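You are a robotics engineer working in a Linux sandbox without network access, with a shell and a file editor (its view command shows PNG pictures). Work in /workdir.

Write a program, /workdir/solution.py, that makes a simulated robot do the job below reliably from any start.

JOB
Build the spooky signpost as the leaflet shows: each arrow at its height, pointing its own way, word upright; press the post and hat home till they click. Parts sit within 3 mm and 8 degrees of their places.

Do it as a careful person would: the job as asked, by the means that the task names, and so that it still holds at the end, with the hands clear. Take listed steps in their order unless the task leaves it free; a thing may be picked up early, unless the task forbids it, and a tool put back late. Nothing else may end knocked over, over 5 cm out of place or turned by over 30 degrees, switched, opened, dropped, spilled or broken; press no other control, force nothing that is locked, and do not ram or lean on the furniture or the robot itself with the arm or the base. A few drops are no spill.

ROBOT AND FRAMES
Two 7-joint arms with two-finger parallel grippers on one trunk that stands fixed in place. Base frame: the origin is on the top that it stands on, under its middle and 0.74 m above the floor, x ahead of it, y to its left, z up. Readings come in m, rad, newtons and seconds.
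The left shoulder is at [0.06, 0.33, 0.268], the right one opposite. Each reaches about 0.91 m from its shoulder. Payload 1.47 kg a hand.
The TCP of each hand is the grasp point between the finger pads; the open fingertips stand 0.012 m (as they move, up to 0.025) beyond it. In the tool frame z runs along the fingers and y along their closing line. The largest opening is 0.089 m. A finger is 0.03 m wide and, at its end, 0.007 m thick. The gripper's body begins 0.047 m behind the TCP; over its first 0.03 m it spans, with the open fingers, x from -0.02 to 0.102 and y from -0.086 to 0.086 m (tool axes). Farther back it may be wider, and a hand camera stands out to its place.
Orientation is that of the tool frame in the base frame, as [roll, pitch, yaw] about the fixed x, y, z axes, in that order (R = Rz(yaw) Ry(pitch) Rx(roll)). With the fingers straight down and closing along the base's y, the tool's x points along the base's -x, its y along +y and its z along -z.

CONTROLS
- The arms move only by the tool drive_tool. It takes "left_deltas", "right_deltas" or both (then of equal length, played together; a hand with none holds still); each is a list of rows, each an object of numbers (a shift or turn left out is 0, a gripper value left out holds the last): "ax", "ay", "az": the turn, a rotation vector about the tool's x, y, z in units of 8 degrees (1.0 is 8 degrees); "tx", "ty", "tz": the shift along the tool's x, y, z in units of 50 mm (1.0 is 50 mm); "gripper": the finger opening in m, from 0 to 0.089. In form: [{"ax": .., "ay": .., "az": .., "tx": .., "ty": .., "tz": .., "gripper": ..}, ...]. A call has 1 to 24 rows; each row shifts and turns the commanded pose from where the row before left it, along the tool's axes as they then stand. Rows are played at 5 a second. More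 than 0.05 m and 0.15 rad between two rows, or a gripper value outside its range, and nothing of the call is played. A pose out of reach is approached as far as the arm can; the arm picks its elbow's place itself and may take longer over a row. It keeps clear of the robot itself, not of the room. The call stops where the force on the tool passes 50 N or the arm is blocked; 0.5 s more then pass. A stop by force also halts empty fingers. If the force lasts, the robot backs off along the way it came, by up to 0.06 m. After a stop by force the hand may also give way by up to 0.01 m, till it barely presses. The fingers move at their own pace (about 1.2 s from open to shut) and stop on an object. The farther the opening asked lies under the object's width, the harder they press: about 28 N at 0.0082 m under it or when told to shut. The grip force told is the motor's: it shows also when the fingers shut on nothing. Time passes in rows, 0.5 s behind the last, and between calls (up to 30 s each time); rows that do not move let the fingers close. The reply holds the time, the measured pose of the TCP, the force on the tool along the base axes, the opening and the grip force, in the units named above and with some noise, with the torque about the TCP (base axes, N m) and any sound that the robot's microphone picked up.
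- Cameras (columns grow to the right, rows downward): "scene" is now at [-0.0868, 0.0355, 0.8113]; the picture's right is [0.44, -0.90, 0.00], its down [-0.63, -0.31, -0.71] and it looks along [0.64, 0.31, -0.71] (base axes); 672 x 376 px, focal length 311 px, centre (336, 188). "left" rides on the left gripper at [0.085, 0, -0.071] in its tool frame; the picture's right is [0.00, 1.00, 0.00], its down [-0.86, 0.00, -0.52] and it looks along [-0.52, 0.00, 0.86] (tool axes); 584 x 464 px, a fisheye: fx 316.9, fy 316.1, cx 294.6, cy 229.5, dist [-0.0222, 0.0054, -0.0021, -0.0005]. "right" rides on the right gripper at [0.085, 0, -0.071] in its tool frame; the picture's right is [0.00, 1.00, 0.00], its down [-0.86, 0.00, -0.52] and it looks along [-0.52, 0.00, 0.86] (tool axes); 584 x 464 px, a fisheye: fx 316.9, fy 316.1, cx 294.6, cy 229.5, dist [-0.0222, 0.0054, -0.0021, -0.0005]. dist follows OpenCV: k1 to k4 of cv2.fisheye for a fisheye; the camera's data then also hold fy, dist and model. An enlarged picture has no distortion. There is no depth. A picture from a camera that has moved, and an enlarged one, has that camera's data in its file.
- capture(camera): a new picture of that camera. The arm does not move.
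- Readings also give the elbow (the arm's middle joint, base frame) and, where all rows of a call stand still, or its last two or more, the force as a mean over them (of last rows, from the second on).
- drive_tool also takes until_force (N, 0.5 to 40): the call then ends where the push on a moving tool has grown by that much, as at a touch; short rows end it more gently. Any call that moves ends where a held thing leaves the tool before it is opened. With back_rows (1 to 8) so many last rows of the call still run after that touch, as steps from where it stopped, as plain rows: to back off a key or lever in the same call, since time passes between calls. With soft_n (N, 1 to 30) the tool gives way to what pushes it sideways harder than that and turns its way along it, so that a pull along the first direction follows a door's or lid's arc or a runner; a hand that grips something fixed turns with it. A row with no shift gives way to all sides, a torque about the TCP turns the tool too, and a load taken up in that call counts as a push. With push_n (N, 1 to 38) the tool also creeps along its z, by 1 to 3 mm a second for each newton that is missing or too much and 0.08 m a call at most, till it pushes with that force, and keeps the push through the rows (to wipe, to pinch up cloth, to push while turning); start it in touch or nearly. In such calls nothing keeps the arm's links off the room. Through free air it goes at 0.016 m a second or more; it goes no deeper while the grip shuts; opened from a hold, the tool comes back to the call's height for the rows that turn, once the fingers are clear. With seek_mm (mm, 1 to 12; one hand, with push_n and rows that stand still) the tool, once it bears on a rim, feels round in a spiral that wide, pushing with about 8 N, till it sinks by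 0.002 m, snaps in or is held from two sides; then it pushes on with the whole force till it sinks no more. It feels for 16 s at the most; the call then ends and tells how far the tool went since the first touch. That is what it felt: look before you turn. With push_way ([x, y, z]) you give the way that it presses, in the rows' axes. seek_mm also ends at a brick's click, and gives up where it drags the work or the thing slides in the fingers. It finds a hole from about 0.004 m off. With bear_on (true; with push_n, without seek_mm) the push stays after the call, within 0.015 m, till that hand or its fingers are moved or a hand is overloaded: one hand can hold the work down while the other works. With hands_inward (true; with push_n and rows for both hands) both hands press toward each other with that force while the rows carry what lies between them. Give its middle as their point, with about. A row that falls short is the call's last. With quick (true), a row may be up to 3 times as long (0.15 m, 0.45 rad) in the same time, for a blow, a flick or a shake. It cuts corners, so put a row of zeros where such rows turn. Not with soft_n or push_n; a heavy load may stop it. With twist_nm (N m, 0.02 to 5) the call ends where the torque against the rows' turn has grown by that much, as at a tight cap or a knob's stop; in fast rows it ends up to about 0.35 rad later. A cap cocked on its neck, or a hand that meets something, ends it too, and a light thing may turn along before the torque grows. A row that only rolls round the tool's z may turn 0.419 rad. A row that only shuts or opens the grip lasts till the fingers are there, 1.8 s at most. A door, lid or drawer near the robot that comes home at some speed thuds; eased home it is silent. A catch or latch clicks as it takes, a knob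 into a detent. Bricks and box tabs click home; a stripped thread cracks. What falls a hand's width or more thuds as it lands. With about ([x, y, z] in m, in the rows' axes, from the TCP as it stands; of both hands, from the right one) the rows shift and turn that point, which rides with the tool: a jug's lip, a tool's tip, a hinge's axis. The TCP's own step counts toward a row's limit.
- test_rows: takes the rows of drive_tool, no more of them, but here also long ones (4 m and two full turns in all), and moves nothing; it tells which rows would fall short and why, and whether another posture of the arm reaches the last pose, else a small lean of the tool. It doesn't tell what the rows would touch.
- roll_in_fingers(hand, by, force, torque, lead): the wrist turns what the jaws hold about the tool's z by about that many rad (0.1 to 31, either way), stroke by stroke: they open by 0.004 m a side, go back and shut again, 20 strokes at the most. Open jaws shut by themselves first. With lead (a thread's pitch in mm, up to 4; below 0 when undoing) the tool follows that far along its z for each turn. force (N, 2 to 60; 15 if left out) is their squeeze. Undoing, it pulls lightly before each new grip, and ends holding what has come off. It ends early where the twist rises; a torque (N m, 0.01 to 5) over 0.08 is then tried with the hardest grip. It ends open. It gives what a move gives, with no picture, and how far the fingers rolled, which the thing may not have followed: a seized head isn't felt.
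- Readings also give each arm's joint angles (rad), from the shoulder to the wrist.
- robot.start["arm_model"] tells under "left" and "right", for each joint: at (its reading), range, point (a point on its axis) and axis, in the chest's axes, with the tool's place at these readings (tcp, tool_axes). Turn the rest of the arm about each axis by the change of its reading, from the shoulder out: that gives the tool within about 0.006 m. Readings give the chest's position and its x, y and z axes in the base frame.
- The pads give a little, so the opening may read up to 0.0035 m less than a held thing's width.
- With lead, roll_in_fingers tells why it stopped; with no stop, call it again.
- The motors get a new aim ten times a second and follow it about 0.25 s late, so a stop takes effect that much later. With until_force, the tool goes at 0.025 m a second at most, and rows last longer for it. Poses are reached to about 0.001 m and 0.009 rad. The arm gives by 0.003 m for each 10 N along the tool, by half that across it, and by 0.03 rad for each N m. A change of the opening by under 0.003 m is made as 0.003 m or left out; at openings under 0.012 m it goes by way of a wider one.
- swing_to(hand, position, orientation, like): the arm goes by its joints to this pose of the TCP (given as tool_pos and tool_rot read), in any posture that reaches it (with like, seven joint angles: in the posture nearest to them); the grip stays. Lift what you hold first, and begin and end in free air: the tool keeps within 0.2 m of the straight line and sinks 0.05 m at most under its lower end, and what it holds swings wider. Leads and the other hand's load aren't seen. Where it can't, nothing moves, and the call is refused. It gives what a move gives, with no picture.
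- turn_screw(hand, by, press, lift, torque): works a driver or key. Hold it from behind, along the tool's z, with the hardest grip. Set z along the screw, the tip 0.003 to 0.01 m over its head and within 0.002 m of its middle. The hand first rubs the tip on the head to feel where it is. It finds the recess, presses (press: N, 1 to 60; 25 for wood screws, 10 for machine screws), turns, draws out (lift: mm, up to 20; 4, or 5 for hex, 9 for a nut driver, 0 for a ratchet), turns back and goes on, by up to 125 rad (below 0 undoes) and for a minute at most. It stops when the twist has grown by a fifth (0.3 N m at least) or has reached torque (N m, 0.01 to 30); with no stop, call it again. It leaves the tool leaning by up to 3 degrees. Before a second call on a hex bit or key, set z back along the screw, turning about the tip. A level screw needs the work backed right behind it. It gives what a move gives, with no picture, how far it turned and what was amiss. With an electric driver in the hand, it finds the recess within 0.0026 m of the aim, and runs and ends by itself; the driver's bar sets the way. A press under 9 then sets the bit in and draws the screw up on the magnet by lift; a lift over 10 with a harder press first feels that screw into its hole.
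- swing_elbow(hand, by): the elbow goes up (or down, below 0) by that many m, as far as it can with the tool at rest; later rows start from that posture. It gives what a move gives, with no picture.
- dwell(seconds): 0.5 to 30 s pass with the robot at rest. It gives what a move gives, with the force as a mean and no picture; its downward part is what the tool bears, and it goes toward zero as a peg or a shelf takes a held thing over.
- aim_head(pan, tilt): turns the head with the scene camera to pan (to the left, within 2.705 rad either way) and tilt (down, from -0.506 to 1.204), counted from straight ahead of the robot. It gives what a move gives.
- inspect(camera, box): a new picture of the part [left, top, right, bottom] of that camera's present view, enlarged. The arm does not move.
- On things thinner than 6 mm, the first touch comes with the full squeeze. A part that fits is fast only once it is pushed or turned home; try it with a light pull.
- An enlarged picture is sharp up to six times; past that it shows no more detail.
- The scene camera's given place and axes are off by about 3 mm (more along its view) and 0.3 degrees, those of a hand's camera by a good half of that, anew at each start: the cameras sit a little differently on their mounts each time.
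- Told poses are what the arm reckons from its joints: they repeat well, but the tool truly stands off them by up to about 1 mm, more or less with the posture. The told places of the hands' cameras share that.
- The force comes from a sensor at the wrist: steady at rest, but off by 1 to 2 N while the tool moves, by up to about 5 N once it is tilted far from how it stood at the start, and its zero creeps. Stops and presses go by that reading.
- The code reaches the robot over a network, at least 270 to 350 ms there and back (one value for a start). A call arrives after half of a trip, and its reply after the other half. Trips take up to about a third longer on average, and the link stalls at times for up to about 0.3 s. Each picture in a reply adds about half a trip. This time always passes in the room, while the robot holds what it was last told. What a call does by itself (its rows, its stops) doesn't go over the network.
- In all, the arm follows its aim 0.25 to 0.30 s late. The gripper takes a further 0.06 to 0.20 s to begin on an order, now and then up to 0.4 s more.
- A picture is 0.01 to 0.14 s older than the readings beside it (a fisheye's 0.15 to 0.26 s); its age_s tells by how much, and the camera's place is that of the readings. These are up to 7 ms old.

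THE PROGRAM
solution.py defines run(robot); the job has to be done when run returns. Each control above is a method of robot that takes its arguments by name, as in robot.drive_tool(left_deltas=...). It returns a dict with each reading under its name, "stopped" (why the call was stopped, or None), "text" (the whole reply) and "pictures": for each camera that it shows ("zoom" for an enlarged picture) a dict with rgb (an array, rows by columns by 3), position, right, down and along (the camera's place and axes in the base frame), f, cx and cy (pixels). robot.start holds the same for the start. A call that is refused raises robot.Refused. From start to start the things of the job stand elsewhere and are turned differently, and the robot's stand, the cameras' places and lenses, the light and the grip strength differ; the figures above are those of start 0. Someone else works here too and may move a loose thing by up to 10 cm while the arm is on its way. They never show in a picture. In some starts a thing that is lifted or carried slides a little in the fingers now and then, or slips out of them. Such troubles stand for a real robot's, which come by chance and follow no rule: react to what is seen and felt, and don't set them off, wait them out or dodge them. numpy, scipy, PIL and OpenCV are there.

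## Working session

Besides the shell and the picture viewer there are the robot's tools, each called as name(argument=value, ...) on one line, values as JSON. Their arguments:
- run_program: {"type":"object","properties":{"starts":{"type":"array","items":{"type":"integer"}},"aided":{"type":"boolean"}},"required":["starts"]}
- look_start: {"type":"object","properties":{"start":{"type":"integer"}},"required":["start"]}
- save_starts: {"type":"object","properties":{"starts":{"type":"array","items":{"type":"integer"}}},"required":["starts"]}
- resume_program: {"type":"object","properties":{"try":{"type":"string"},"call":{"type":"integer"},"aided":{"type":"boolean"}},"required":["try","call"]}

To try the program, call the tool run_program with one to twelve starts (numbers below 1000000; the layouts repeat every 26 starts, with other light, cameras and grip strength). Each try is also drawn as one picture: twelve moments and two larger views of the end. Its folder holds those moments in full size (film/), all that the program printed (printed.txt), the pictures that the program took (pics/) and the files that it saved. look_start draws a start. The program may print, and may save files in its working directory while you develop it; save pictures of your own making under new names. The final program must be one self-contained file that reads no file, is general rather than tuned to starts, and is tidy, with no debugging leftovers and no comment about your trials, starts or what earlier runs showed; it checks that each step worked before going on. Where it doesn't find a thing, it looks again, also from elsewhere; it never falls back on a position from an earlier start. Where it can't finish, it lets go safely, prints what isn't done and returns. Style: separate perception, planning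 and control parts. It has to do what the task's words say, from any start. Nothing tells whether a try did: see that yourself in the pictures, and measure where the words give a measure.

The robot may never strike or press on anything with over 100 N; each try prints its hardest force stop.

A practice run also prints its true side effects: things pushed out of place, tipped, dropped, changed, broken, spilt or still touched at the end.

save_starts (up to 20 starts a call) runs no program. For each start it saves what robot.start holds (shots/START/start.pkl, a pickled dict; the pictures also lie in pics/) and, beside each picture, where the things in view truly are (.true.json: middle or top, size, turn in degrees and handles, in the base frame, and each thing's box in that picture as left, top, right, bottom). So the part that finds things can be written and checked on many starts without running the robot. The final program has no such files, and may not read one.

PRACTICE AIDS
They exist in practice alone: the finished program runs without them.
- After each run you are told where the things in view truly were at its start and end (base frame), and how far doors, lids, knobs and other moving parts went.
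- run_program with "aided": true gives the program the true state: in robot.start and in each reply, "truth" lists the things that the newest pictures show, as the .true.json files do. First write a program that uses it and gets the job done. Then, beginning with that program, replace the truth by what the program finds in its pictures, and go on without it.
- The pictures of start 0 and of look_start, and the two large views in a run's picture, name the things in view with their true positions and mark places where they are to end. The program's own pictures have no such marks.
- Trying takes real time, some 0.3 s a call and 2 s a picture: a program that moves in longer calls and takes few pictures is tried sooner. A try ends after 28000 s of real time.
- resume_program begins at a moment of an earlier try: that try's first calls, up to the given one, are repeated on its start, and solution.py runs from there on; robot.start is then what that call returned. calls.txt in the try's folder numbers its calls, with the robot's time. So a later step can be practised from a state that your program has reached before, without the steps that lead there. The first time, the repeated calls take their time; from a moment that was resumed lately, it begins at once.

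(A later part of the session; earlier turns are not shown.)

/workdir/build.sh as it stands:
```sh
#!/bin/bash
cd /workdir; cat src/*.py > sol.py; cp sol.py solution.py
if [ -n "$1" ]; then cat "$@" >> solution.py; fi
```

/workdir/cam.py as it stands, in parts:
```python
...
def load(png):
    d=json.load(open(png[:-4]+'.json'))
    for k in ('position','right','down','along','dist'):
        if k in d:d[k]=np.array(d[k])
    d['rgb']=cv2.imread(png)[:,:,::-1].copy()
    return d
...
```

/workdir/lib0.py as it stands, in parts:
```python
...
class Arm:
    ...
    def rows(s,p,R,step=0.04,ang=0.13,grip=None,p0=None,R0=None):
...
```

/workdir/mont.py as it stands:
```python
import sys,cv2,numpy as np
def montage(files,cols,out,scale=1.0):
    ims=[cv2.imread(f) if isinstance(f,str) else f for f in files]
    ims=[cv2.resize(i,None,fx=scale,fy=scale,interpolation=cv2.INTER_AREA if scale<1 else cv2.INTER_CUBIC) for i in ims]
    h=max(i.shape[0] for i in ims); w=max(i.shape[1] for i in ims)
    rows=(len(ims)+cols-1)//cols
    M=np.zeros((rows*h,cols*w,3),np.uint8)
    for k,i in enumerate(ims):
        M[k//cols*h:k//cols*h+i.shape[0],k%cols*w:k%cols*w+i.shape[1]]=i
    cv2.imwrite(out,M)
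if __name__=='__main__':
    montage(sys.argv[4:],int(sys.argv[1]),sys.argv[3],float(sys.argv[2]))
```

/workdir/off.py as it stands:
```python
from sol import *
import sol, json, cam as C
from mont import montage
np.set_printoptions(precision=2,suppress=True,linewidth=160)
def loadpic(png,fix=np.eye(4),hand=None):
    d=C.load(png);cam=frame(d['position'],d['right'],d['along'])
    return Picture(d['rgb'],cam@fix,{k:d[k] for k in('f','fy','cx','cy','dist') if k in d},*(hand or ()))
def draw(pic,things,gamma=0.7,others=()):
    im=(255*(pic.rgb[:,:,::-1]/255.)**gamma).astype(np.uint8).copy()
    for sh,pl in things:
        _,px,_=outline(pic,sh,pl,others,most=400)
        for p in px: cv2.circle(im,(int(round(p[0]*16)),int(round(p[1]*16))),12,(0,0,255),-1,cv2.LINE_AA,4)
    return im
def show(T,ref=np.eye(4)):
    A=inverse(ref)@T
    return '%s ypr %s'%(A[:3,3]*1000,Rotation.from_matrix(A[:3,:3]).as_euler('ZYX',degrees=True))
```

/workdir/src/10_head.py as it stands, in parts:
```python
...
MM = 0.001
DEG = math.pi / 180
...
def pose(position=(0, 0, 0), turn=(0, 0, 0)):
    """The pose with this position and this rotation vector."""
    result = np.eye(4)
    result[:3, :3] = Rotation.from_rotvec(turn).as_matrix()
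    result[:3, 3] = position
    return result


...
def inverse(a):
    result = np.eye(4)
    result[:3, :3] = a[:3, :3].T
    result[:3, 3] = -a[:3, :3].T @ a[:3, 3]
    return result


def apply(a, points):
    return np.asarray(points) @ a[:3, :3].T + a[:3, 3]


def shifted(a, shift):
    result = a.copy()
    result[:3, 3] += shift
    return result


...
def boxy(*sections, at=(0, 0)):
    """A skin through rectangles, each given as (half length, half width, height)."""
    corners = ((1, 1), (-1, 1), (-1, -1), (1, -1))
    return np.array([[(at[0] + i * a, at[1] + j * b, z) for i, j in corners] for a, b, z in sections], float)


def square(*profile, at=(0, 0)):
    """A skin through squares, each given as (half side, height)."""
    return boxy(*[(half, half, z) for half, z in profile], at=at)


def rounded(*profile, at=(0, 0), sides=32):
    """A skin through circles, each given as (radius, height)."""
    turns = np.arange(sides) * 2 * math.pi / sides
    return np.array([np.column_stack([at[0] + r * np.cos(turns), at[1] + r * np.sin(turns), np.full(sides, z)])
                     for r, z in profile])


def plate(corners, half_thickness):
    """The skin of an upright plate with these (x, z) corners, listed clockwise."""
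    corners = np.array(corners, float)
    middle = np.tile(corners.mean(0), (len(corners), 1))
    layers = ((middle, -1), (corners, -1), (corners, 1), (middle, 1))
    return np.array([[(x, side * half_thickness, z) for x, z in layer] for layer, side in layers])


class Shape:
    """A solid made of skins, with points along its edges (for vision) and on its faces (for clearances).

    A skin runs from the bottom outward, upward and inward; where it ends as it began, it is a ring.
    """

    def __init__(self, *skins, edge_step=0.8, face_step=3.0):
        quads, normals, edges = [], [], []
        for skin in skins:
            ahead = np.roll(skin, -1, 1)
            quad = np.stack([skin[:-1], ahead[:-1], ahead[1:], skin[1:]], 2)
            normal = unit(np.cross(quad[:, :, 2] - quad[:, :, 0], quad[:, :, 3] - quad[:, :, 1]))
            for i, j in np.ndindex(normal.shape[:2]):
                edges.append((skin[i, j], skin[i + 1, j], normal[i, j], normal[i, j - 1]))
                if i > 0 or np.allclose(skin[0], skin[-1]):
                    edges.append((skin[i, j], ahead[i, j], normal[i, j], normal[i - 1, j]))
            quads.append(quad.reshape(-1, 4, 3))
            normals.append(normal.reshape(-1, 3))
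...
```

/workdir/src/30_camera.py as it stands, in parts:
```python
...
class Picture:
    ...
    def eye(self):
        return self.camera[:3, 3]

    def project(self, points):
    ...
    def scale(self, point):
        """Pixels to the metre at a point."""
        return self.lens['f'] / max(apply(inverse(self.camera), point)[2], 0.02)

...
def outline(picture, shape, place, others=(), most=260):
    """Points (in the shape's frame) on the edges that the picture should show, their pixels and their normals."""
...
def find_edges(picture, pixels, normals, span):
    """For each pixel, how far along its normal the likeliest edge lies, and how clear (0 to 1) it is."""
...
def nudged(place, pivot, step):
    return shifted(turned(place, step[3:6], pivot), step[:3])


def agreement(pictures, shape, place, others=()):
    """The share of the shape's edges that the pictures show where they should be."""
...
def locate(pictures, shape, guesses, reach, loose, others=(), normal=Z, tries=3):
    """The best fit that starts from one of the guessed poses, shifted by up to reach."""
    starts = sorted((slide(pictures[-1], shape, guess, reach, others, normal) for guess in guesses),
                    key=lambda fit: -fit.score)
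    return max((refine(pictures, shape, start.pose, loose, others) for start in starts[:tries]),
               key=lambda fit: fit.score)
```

View /workdir/v/a.png

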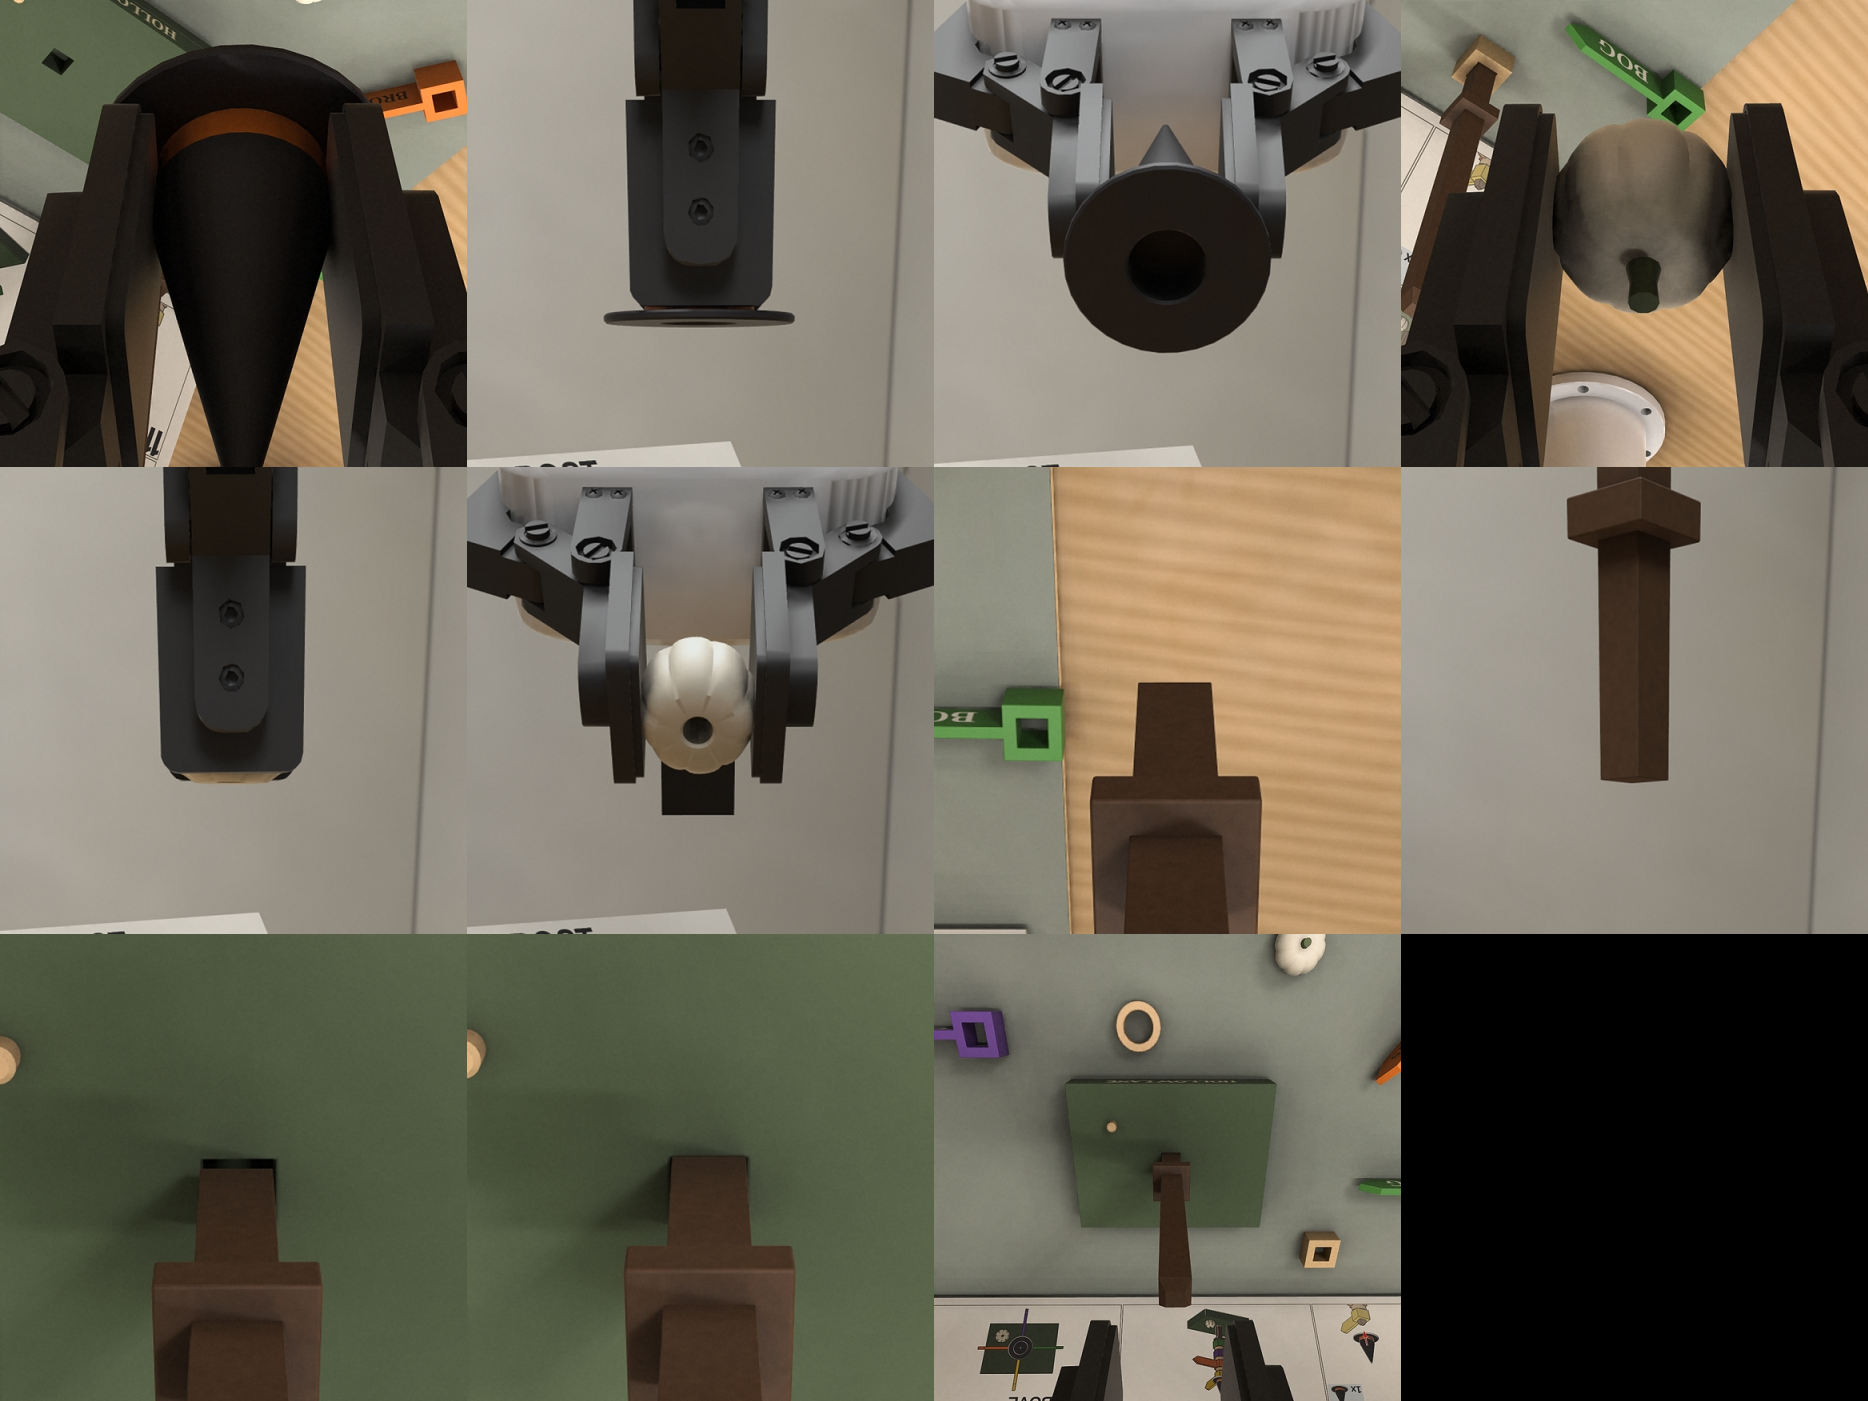

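View /workdir/v/b.png

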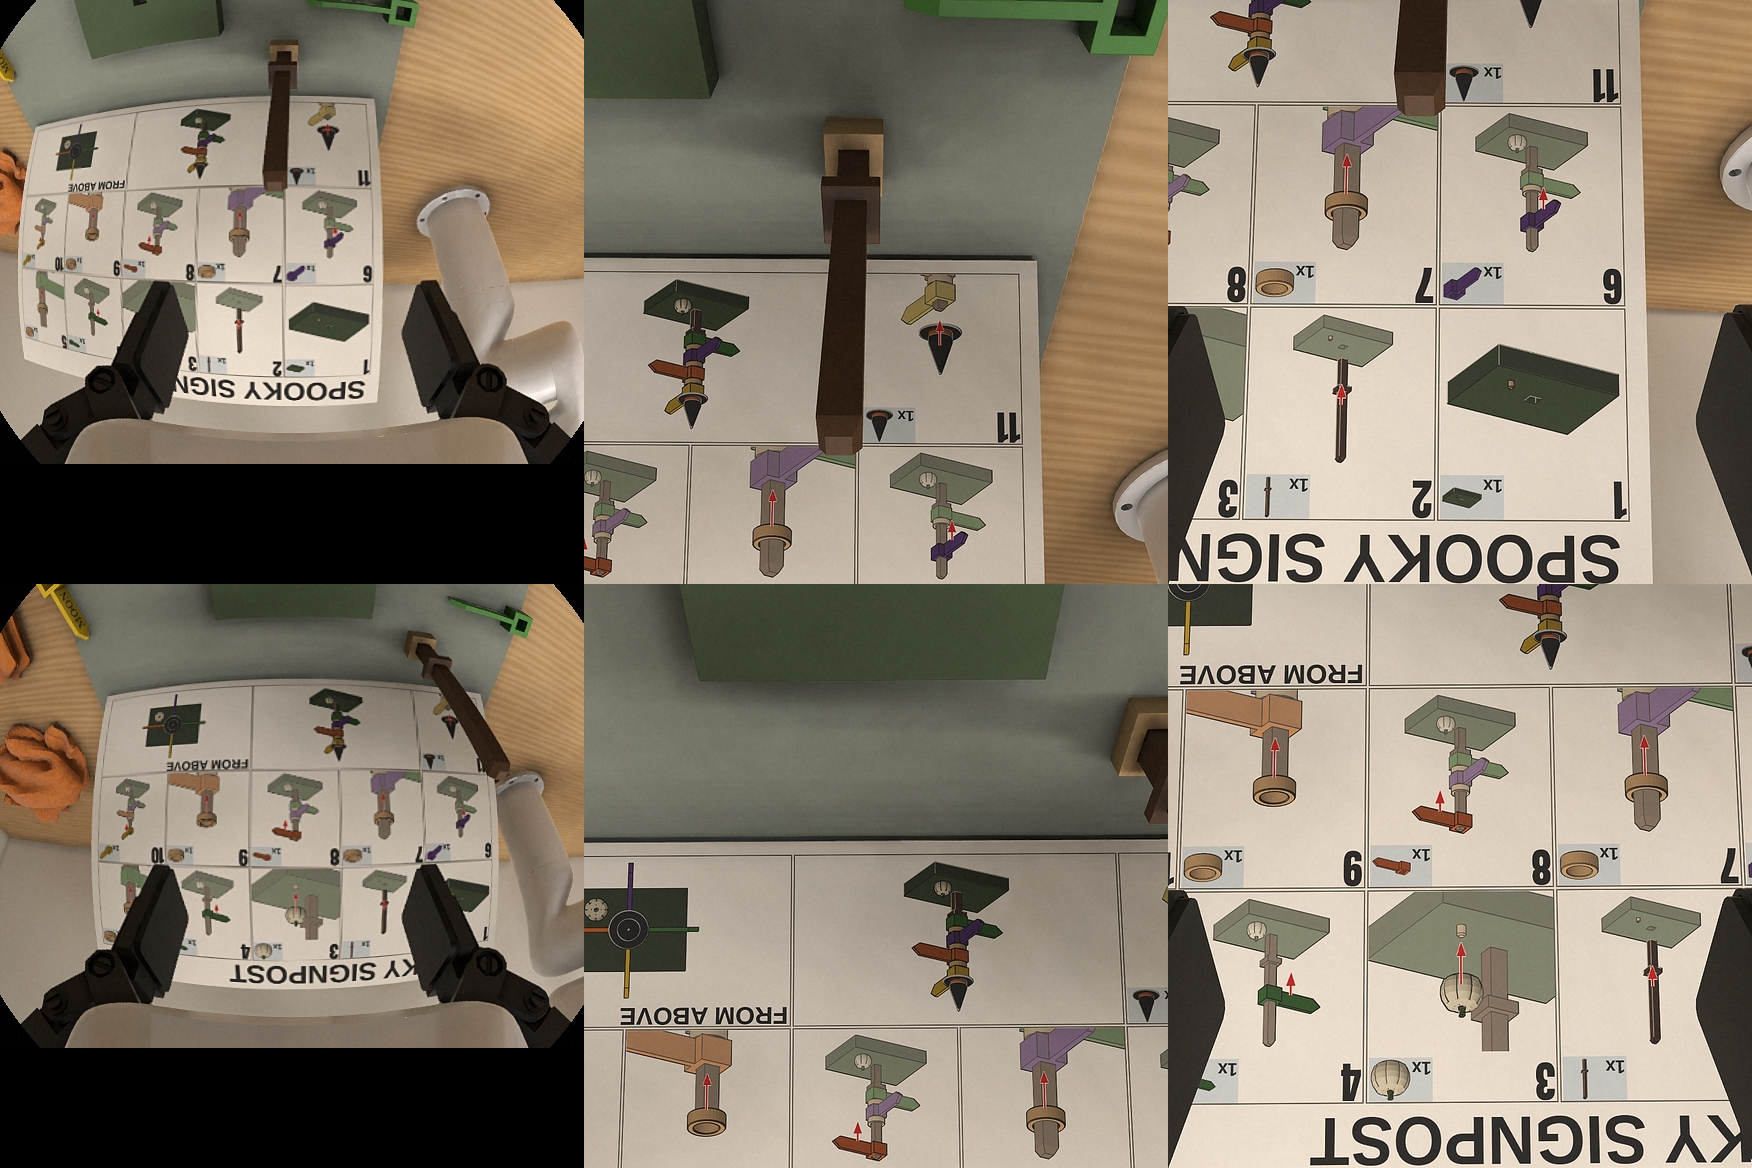

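```bash
cd /workdir && python3 - <<'E'
import re
s=open('src/10_head.py').read()
s=s.replace('''    A skin runs from the bottom outward, upward and inward; where it ends as it began, it is a ring.
    """

    def __init__(self, *skins, edge_step=0.8, face_step=3.0):
''','''    A skin runs from the bottom outward, upward and inward; where it ends as it began, it is a ring.
    rough tells by how much the real thing may differ from the skins.
    """

    def __init__(self, *skins, edge_step=0.8, face_step=3.0, rough=0.3):
        self.rough = rough * MM
''')
open('src/10_head.py','w').write(s)
E
./build.sh; cat > dims.py <<'E'
from off import *
import time,sys
D='runs/007_start0/'
K=pose((.545,.42,0),(0,0,50*DEG))
def S(*a,**k): return Shape(*a,face_step=50,**k)
def lobed(p):
    prof=[(0,0),(p[0],0),(p[1],2.5),(p[2],6),(p[3],10),(p[4],14),(p[5],17.5),(p[6],p[7]),(0,p[7]-.5)]
    sk=rounded(*prof,sides=48);t=np.arange(48)*2*np.pi/48
    sk[:,:,:2]*=(1-p[8]*(1-np.abs(np.cos(4*t))))[None,:,None]
    return S(sk,rounded((p[9],18),(p[9],p[10]),(0,p[10]),sides=12))
mk={'arrow':(lambda p:S(square((p[0],0),(p[1],0),(p[1],20),(p[0],20),(p[0],0)),plate([(8,.01),(8,19.99),(p[2],19.99),(p[3],10+p[5]),(p[3],10-p[5]),(p[2],.01)],p[4])),[6.4,11.8,68,80,2.4,.5],(.116,-.074,.006),['arrow0','arrow1','arrow2'],[0]),
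 'ring':(lambda p:S(rounded((p[0],0),(p[1],0),(p[1],10-p[2]),(p[1]-1.3*p[2],10),(p[0]+1.3*p[3],10),(p[0],10-p[3]),(p[0],0))),[8.9,13.5,.5,.5],(.019,-.079,.006),['ring0','ring1','ring2'],[0]),
 'post':(lambda p:S(square((0,0),(p[0],0),(p[0],p[1]),(11,p[1]),(11,p[2]),(6,p[2]),(6,p[3]),(p[4],178),(0,178))),[6,50,58,172,3.5],(-.12,.075,.006),['posttop0','posttop1','post','postfoot'],[0]),
 'base':(lambda p:S(boxy((0,0,0),(66,49,0),(66,49,p[6]),(p[0],p[0],p[6]),(p[0],p[0],8),(0,0,8)),rounded((p[1],22),(p[1],p[2]),(p[3],29),(0,29),at=(p[4],p[5]),sides=16)),[6.4,3.2,28.3,2.2,38,-24,22],(0,0,.006),['base0','base1','base2','post'],[0]),
 'hat':(lambda p:S(rounded((0,0),(p[0],0),(p[0],p[1]),(p[2],p[1]),(p[2],p[3]),(p[4],52),(0,52))),[23,2,13,14,.8],tuple(apply(inverse(K),(.709,.321,.006))),['hat0','hat1','hat2'],[0]),
 'pump':(lobed,[7,10.8,13,14,13.2,10.5,6,20,.07,2.3,25],tuple(apply(inverse(K),(.59,.287,.006))),['pump0','pump1','pump2'],range(0,45,5))}
obj=[]
for n,(f,p,pos,names,yaws) in mk.items():
    pics=[loadpic(D+x+'.png') for x in names];sh=f(p)
    ft=locate(pics[:1],sh,[K@pose(pos,(0,0,y*DEG)) for y in yaws],.004,[.002]*2+[1e-5,1e-4,1e-4,.05],tries=9)
    offs=[apply(locate([pc],sh,[ft.pose],.004,[.002]*2+[1e-5,1e-4,1e-4,.01]).pose,(0,0,0))-ft.pose[:3,3] for pc in pics]
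    obj.append(dict(n=n,f=f,p=np.array(p,float),p0=np.array(p,float),pose=ft.pose,pics=pics,cam0=[pc.camera.copy() for pc in pics],off=[-o for o in offs],names=names))
fix=np.zeros(6)
def camera(o,k,fix,off): return shifted(o['cam0'][k]@pose(fix[:3],fix[3:]),off)
for it,span in enumerate([.8,.6,.5,.4,.3,.3,.25,.25]):
    idx=6;rows=[];R=[];W=[];prior=[2e-3]*3+[.004]*3;cen=list(-fix)
    for o in obj:
        o['i']=idx;idx+=3+len(o['p'])+3*len(o['pics'])
        prior+=[.003,.003,.1]+list(np.where(o['p0']<.1,.03,.7))+[.0003]*3*len(o['pics']);cen+=[0]*3+list(o['p0']-o['p'])+list(-np.concatenate(o['off']))
    for o in obj:
        sh=o['f'](o['p']);shs=[o['f'](o['p']+np.eye(len(o['p']))[j]*1e-4) for j in range(len(o['p']))]
        for k,pc in enumerate(o['pics']):
            pc.camera=camera(o,k,fix,o['off'][k])
            pts,px,nm=outline(pc,sh,o['pose'],most=500)
            ids=np.argmin(np.linalg.norm(pts[:,None]-sh.edge_points,axis=2),1)
            sp=max(2,span*MM*pc.scale(apply(o['pose'],sh.middle)))
            of,cl=find_edges(pc,px,nm,sp);fo=px+of[:,None]*nm
            def res(pts,P,cam):
                c=pc.camera;pc.camera=cam;r=np.sum((pc.project(apply(P,pts))-fo)*nm,1);pc.camera=c;return r
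            r0=res(pts,o['pose'],pc.camera);J=np.zeros((len(r0),idx))
            for j in range(6): J[:,j]=(res(pts,o['pose'],camera(o,k,fix+np.eye(6)[j]*1e-5,o['off'][k]))-r0)/1e-5
            for j,c in enumerate((0,1,5)): J[:,o['i']+j]=(res(pts,nudged(o['pose'],o['pose'][:3,3],np.eye(6)[c]*1e-5),pc.camera)-r0)/1e-5
            for j,s2 in enumerate(shs):
                i2=ids if len(s2.edge_points)==len(sh.edge_points) else np.argmin(np.linalg.norm(pts[:,None]-s2.edge_points,axis=2),1)
                J[:,o['i']+3+j]=np.clip((res(s2.edge_points[i2],o['pose'],pc.camera)-r0)/1e-4,-200,200)
            for j in range(3): J[:,o['i']+3+len(o['p'])+3*k+j]=(res(pts,o['pose'],shifted(pc.camera,np.eye(3)[j]*1e-5))-r0)/1e-5
            rows.append(J);R.append(r0);W.append(cl/(1+(r0/(sp/2))**2)**2/4)
    J=np.vstack(rows);R=np.concatenate(R);W=np.concatenate(W);P=np.diag(1/np.square(prior))
    st=np.linalg.solve(J.T@(J*W[:,None])+P,P@np.array(cen)-J.T@(R*W))
    fix+=st[:6]
    for o in obj:
        s=st[o['i']:];o['pose']=nudged(o['pose'],o['pose'][:3,3],np.array([s[0],s[1],0,0,0,s[2]]));n=len(o['p']);o['p']+=s[3:3+n]
        for k in range(len(o['pics'])):o['off'][k]=o['off'][k]+s[3+n+3*k:6+n+3*k]
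print('fix',fix[:3]*1000,fix[3:]/DEG)
ims=[]
for o in obj:
    sh=o['f'](o['p']);print(o['n'],o['p'],show(o['pose'],K),np.round(np.array(o['off'])*1000,1).tolist(),[round(agreement([pc],sh,o['pose']),2) for pc in o['pics']])
    if o['n'] in('hat','pump','arrow'): ims+=[draw(pc,[(sh,o['pose'])]) for pc in o['pics']]
montage(ims,3,'v/a.png',0.8)
E
time python3 dims.py
```

```text
fix [-0.72 -0.91 -1.46] [-0.    0.21  0.11]
arrow [ 6.43 11.85 67.78 79.67  2.41  0.13] [116.3  -75.29   6.  ] ypr [ 0.1 -0.  -0. ] [[0.0, 0.1, 0.0], [0.2, -0.2, -0.1], [-0.2, 0.1, 0.1]] [0.86, 0.92, 0.87]
ring [ 8.96 13.52  0.44  0.46] [ 20.27 -79.49   6.  ] ypr [-2.91 -0.    0.  ] [[0.0, 0.0, 0.0], [-0.0, 0.1, 0.0], [-0.0, -0.1, 0.1]] [0.91, 0.98, 0.98]
post [  6.01  49.98  57.54 172.99   3.52] [-118.9    74.54    6.  ] ypr [0.06 0.   0.  ] [[0.1, -0.1, -0.2], [-0.2, -0.2, 0.2], [0.0, 0.1, 0.1], [0.1, 0.2, 0.0]] [0.88, 0.96, 0.88, 0.79]
base [  6.29   3.01  28.05   2.05  38.06 -24.    21.76] [ 1.06 -0.31  6.  ] ypr [ 0.06 -0.   -0.  ] [[-0.2, -0.0, -0.2], [-0.0, 0.1, -0.2], [0.4, -0.0, 0.3], [-0.2, -0.0, 0.2]] [0.93, 0.98, 0.98, 0.98]
hat [23.04  1.32 12.92 12.77  0.95] [  30.34 -190.35    6.  ] ypr [ 2.86 -0.    0.  ] [[-0.2, 0.0, -0.1], [0.2, -0.1, -0.0], [0.0, 0.0, 0.1]] [0.99, 0.89, 0.88]
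pump [ 6.87 10.6  13.59 13.9  12.9  10.66  6.   20.    0.05  1.99 24.6 ] [ -71.56 -120.52    6.  ] ypr [33.7 -0.  -0. ] [[-0.0, 0.2, -0.0], [0.1, -0.1, -0.1], [-0.1, -0.1, -0.2]] [0.93, 0.81, 0.75]
real	0m17.084s
user	0m18.971s
sys	0m0.805s
```

View /workdir/v/a.png

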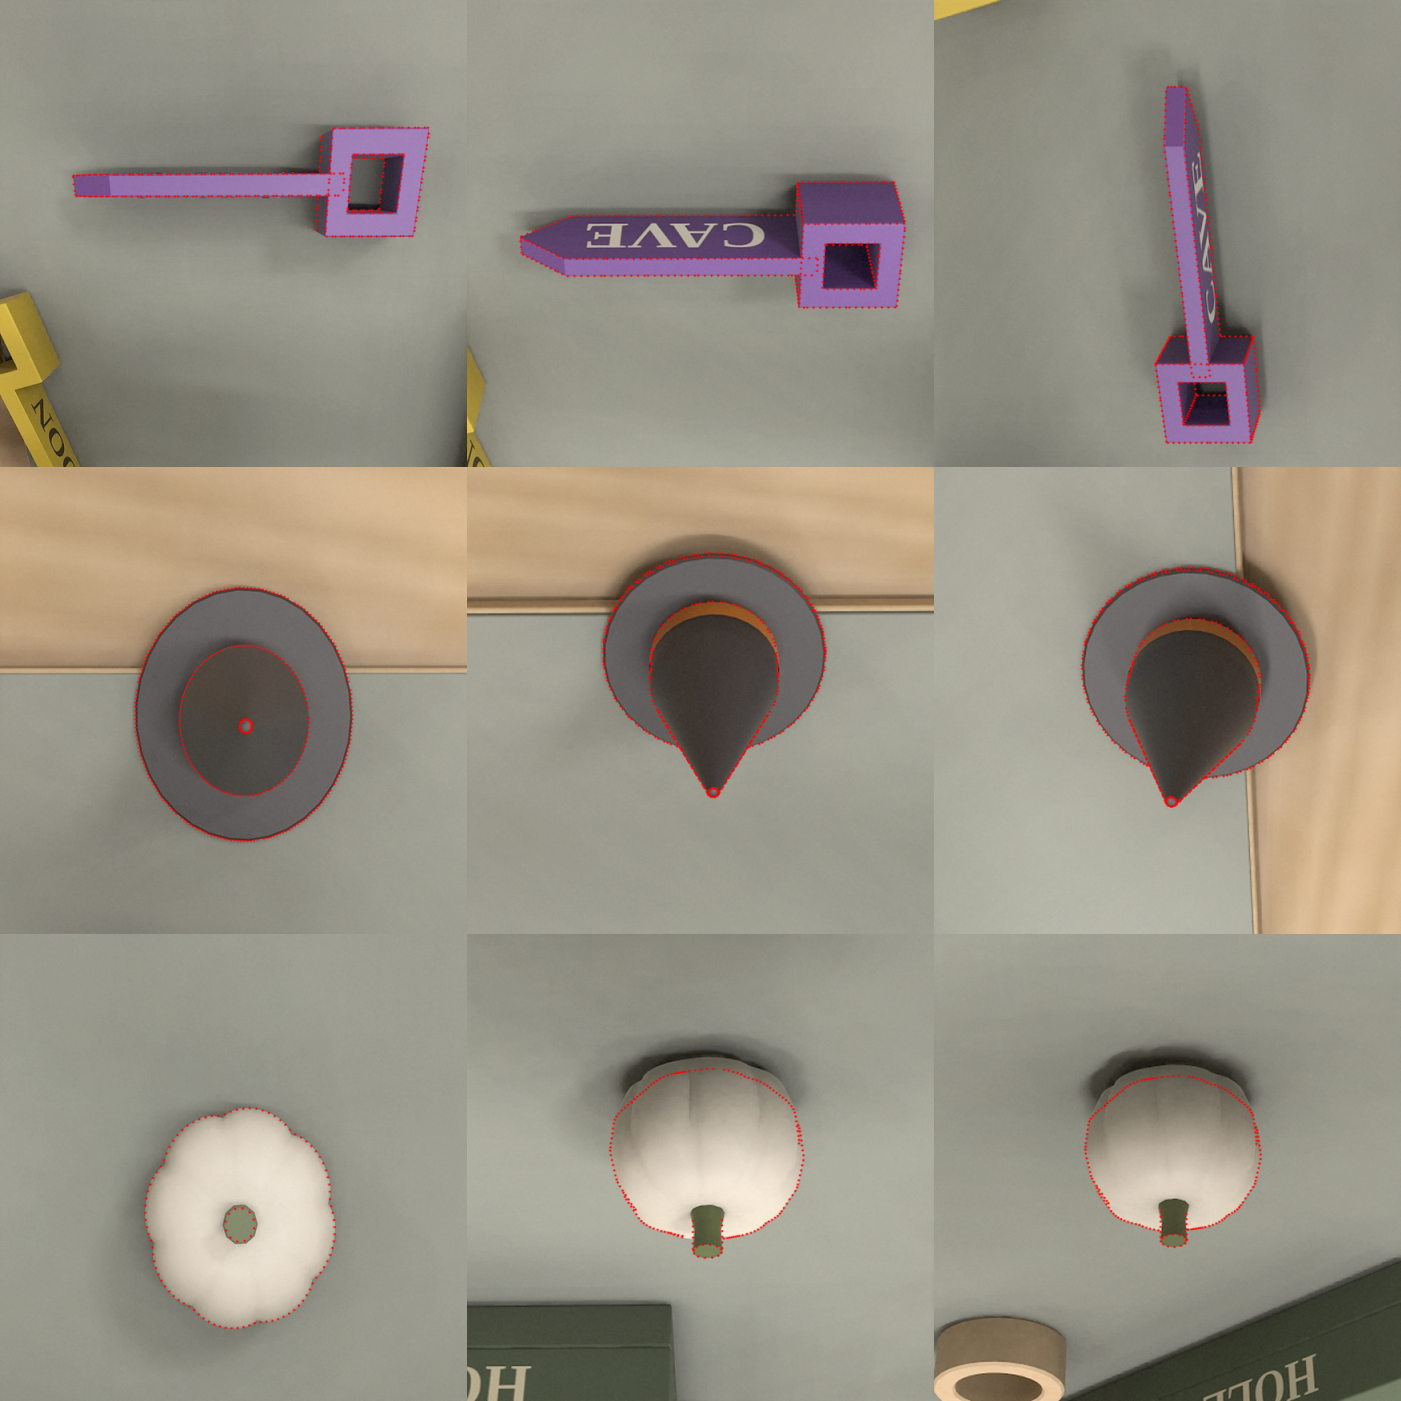

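```bash
cd /workdir && sed -i 's/\[7,10.8,13,14,13.2,10.5,6,20,.07,2.3,25\]/[11.3,12.7,13.7,14,13,10.7,6,20,.06,2.2,24.8]/' dims.py && sed -i "s/in('hat','pump','arrow')/in('pump',)/" dims.py && python3 dims.py | tail -1; cat > /tmp/l.py <<'E'
import sys;sys.path.insert(0,'/workdir')
from off import *
K=pose((.5445,.4208,0),(0,0,50*DEG))
c=C.load('runs/005_start0/pics/010_left.png')
for uv,z in (((35,127),.009),((375,98),.009),((22,357),.27),((380,402),.27)):
    print(apply(inverse(K),C.onz(c,uv,z))*1000)
import pickle
s=pickle.load(open('shots/0/start.pkl','rb'))
print(s.keys());print(s['arm_model']['left'])
for n in range(0,26,3):
    s=pickle.load(open(f'shots/{n}/start.pkl','rb'));print(n,s['left_tool_pos'],s['left_tool_rot'],s['right_tool_pos'],s['chest position'],s['left_elbow'])
E
python3 /tmp/l.py
```

```text
pump [10.94 12.57 13.67 13.89 12.93 10.74  6.1  20.2   0.05  1.99 24.68] [ -71.58 -120.54    6.  ] ypr [33.84  0.   -0.  ] [[-0.0, 0.2, -0.0], [0.1, -0.1, -0.0], [-0.0, -0.1, -0.2]] [0.92, 0.89, 0.8]
[216.84 124.74   9.  ]
[-209.69  122.09    9.  ]
[230.24 285.51 270.  ]
[-216.48  287.37  270.  ]
dict_keys(['stopped', 'text', 'time', 'left_tool_pos', 'left_tool_rot', 'left_force', 'left_moment', 'left_grip_width', 'left_grip_force', 'left_joint angles', 'left_elbow', 'right_tool_pos', 'right_tool_rot', 'right_force', 'right_moment', 'right_grip_width', 'right_grip_force', 'right_joint angles', 'right_elbow', 'chest position', 'chest axes', 'head pan, tilt', 'pictures', 'arm_model'])
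{'at': [-1.02538, -0.49044, 0.55501, 2.07537, 0.25133, 1.49435, 2.59478], 'range': [[-3.05433, 3.05433], [-2.02458, 2.05949], [-3.05433, 3.05433], [-0.05236, 3.15905], [-3.05433, 3.05433], [-1.65806, 3.10669], [-3.05433, 3.05433]], 'point': [[0.06, 0.33, 0.0], [0.06, 0.33, 0.0], [-0.0116, 0.212, 0.2585], [0.0325, 0.2313, 0.2795], [0.3395, 0.3946, 0.3284], [0.3395, 0.3946, 0.3284], [0.4045, 0.434, 0.2314]], 'axis': [[0.0, 0.0, -1.0], [-0.8549, 0.5188, 0.0], [0.2444, 0.4027, -0.8821], [-0.4855, 0.8383, 0.2482], [-0.853, -0.5164, 0.0759], [-0.5179, 0.8554, 0.0002], [-0.0003, -0.0004, 1.0]], 'slides': [False, False, False, False, False, False, False], 'tcp': [0.4045, 0.4341, 0.0816], 'tool_axes': [[-1.0, 0.0024, -0.0003], [0.0024, 1.0, 0.0004], [0.0003, 0.0004, -1.0]]}
0 [0.4046, 0.4341, 0.3496] [3.142, 0.0, 3.14] [0.4622, 0.0274, 0.271] [-0.0, 0.0001, 0.2679] [0.032, 0.2309, 0.548]
3 [0.3321, 0.5017, 0.3587] [3.141, 0.0, -3.14] [0.4555, 0.0816, 0.2607] [-0.0, 0.0002, 0.2681] [0.008, 0.2319, 0.5441]
6 [0.3661, 0.5263, 0.3589] [-3.141, 0.0, -3.14] [0.4626, 0.0211, 0.2748] [0.0002, 0.0001, 0.2681] [0.036, 0.261, 0.5571]
9 [0.4217, 0.4628, 0.327] [-3.14, 0.0, -3.141] [0.4537, 0.0909, 0.2956] [-0.0, 0.0001, 0.2681] [0.039, 0.275, 0.5602]
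12 [0.3702, 0.4112, 0.3344] [-3.141, 0.0, -3.141] [0.4616, 0.0312, 0.2778] [-0.0001, -0.0001, 0.268] [-0.009, 0.221, 0.536]
15 [0.3308, 0.4326, 0.3589] [-3.142, 0.0, -3.142] [0.3902, 0.0348, 0.2946] [-0.0001, 0.0001, 0.2679] [-0.0169, 0.2011, 0.5251]
18 [0.3395, 0.4741, 0.3591] [3.14, -0.002, 3.142] [0.3883, 0.0516, 0.2852] [0.0001, -0.0002, 0.2679] [-0.0042, 0.23, 0.5411]
21 [0.4378, 0.475, 0.3522] [-3.142, -0.002, 3.141] [0.3835, 0.0778, 0.3439] [-0.0001, -0.0, 0.268] [0.0572, 0.286, 0.562]
24 [0.3234, 0.4253, 0.3587] [3.141, 0.0, -3.14] [0.3904, 0.0296, 0.353] [0.0, 0.0001, 0.268] [-0.0409, 0.22, 0.5261]
```

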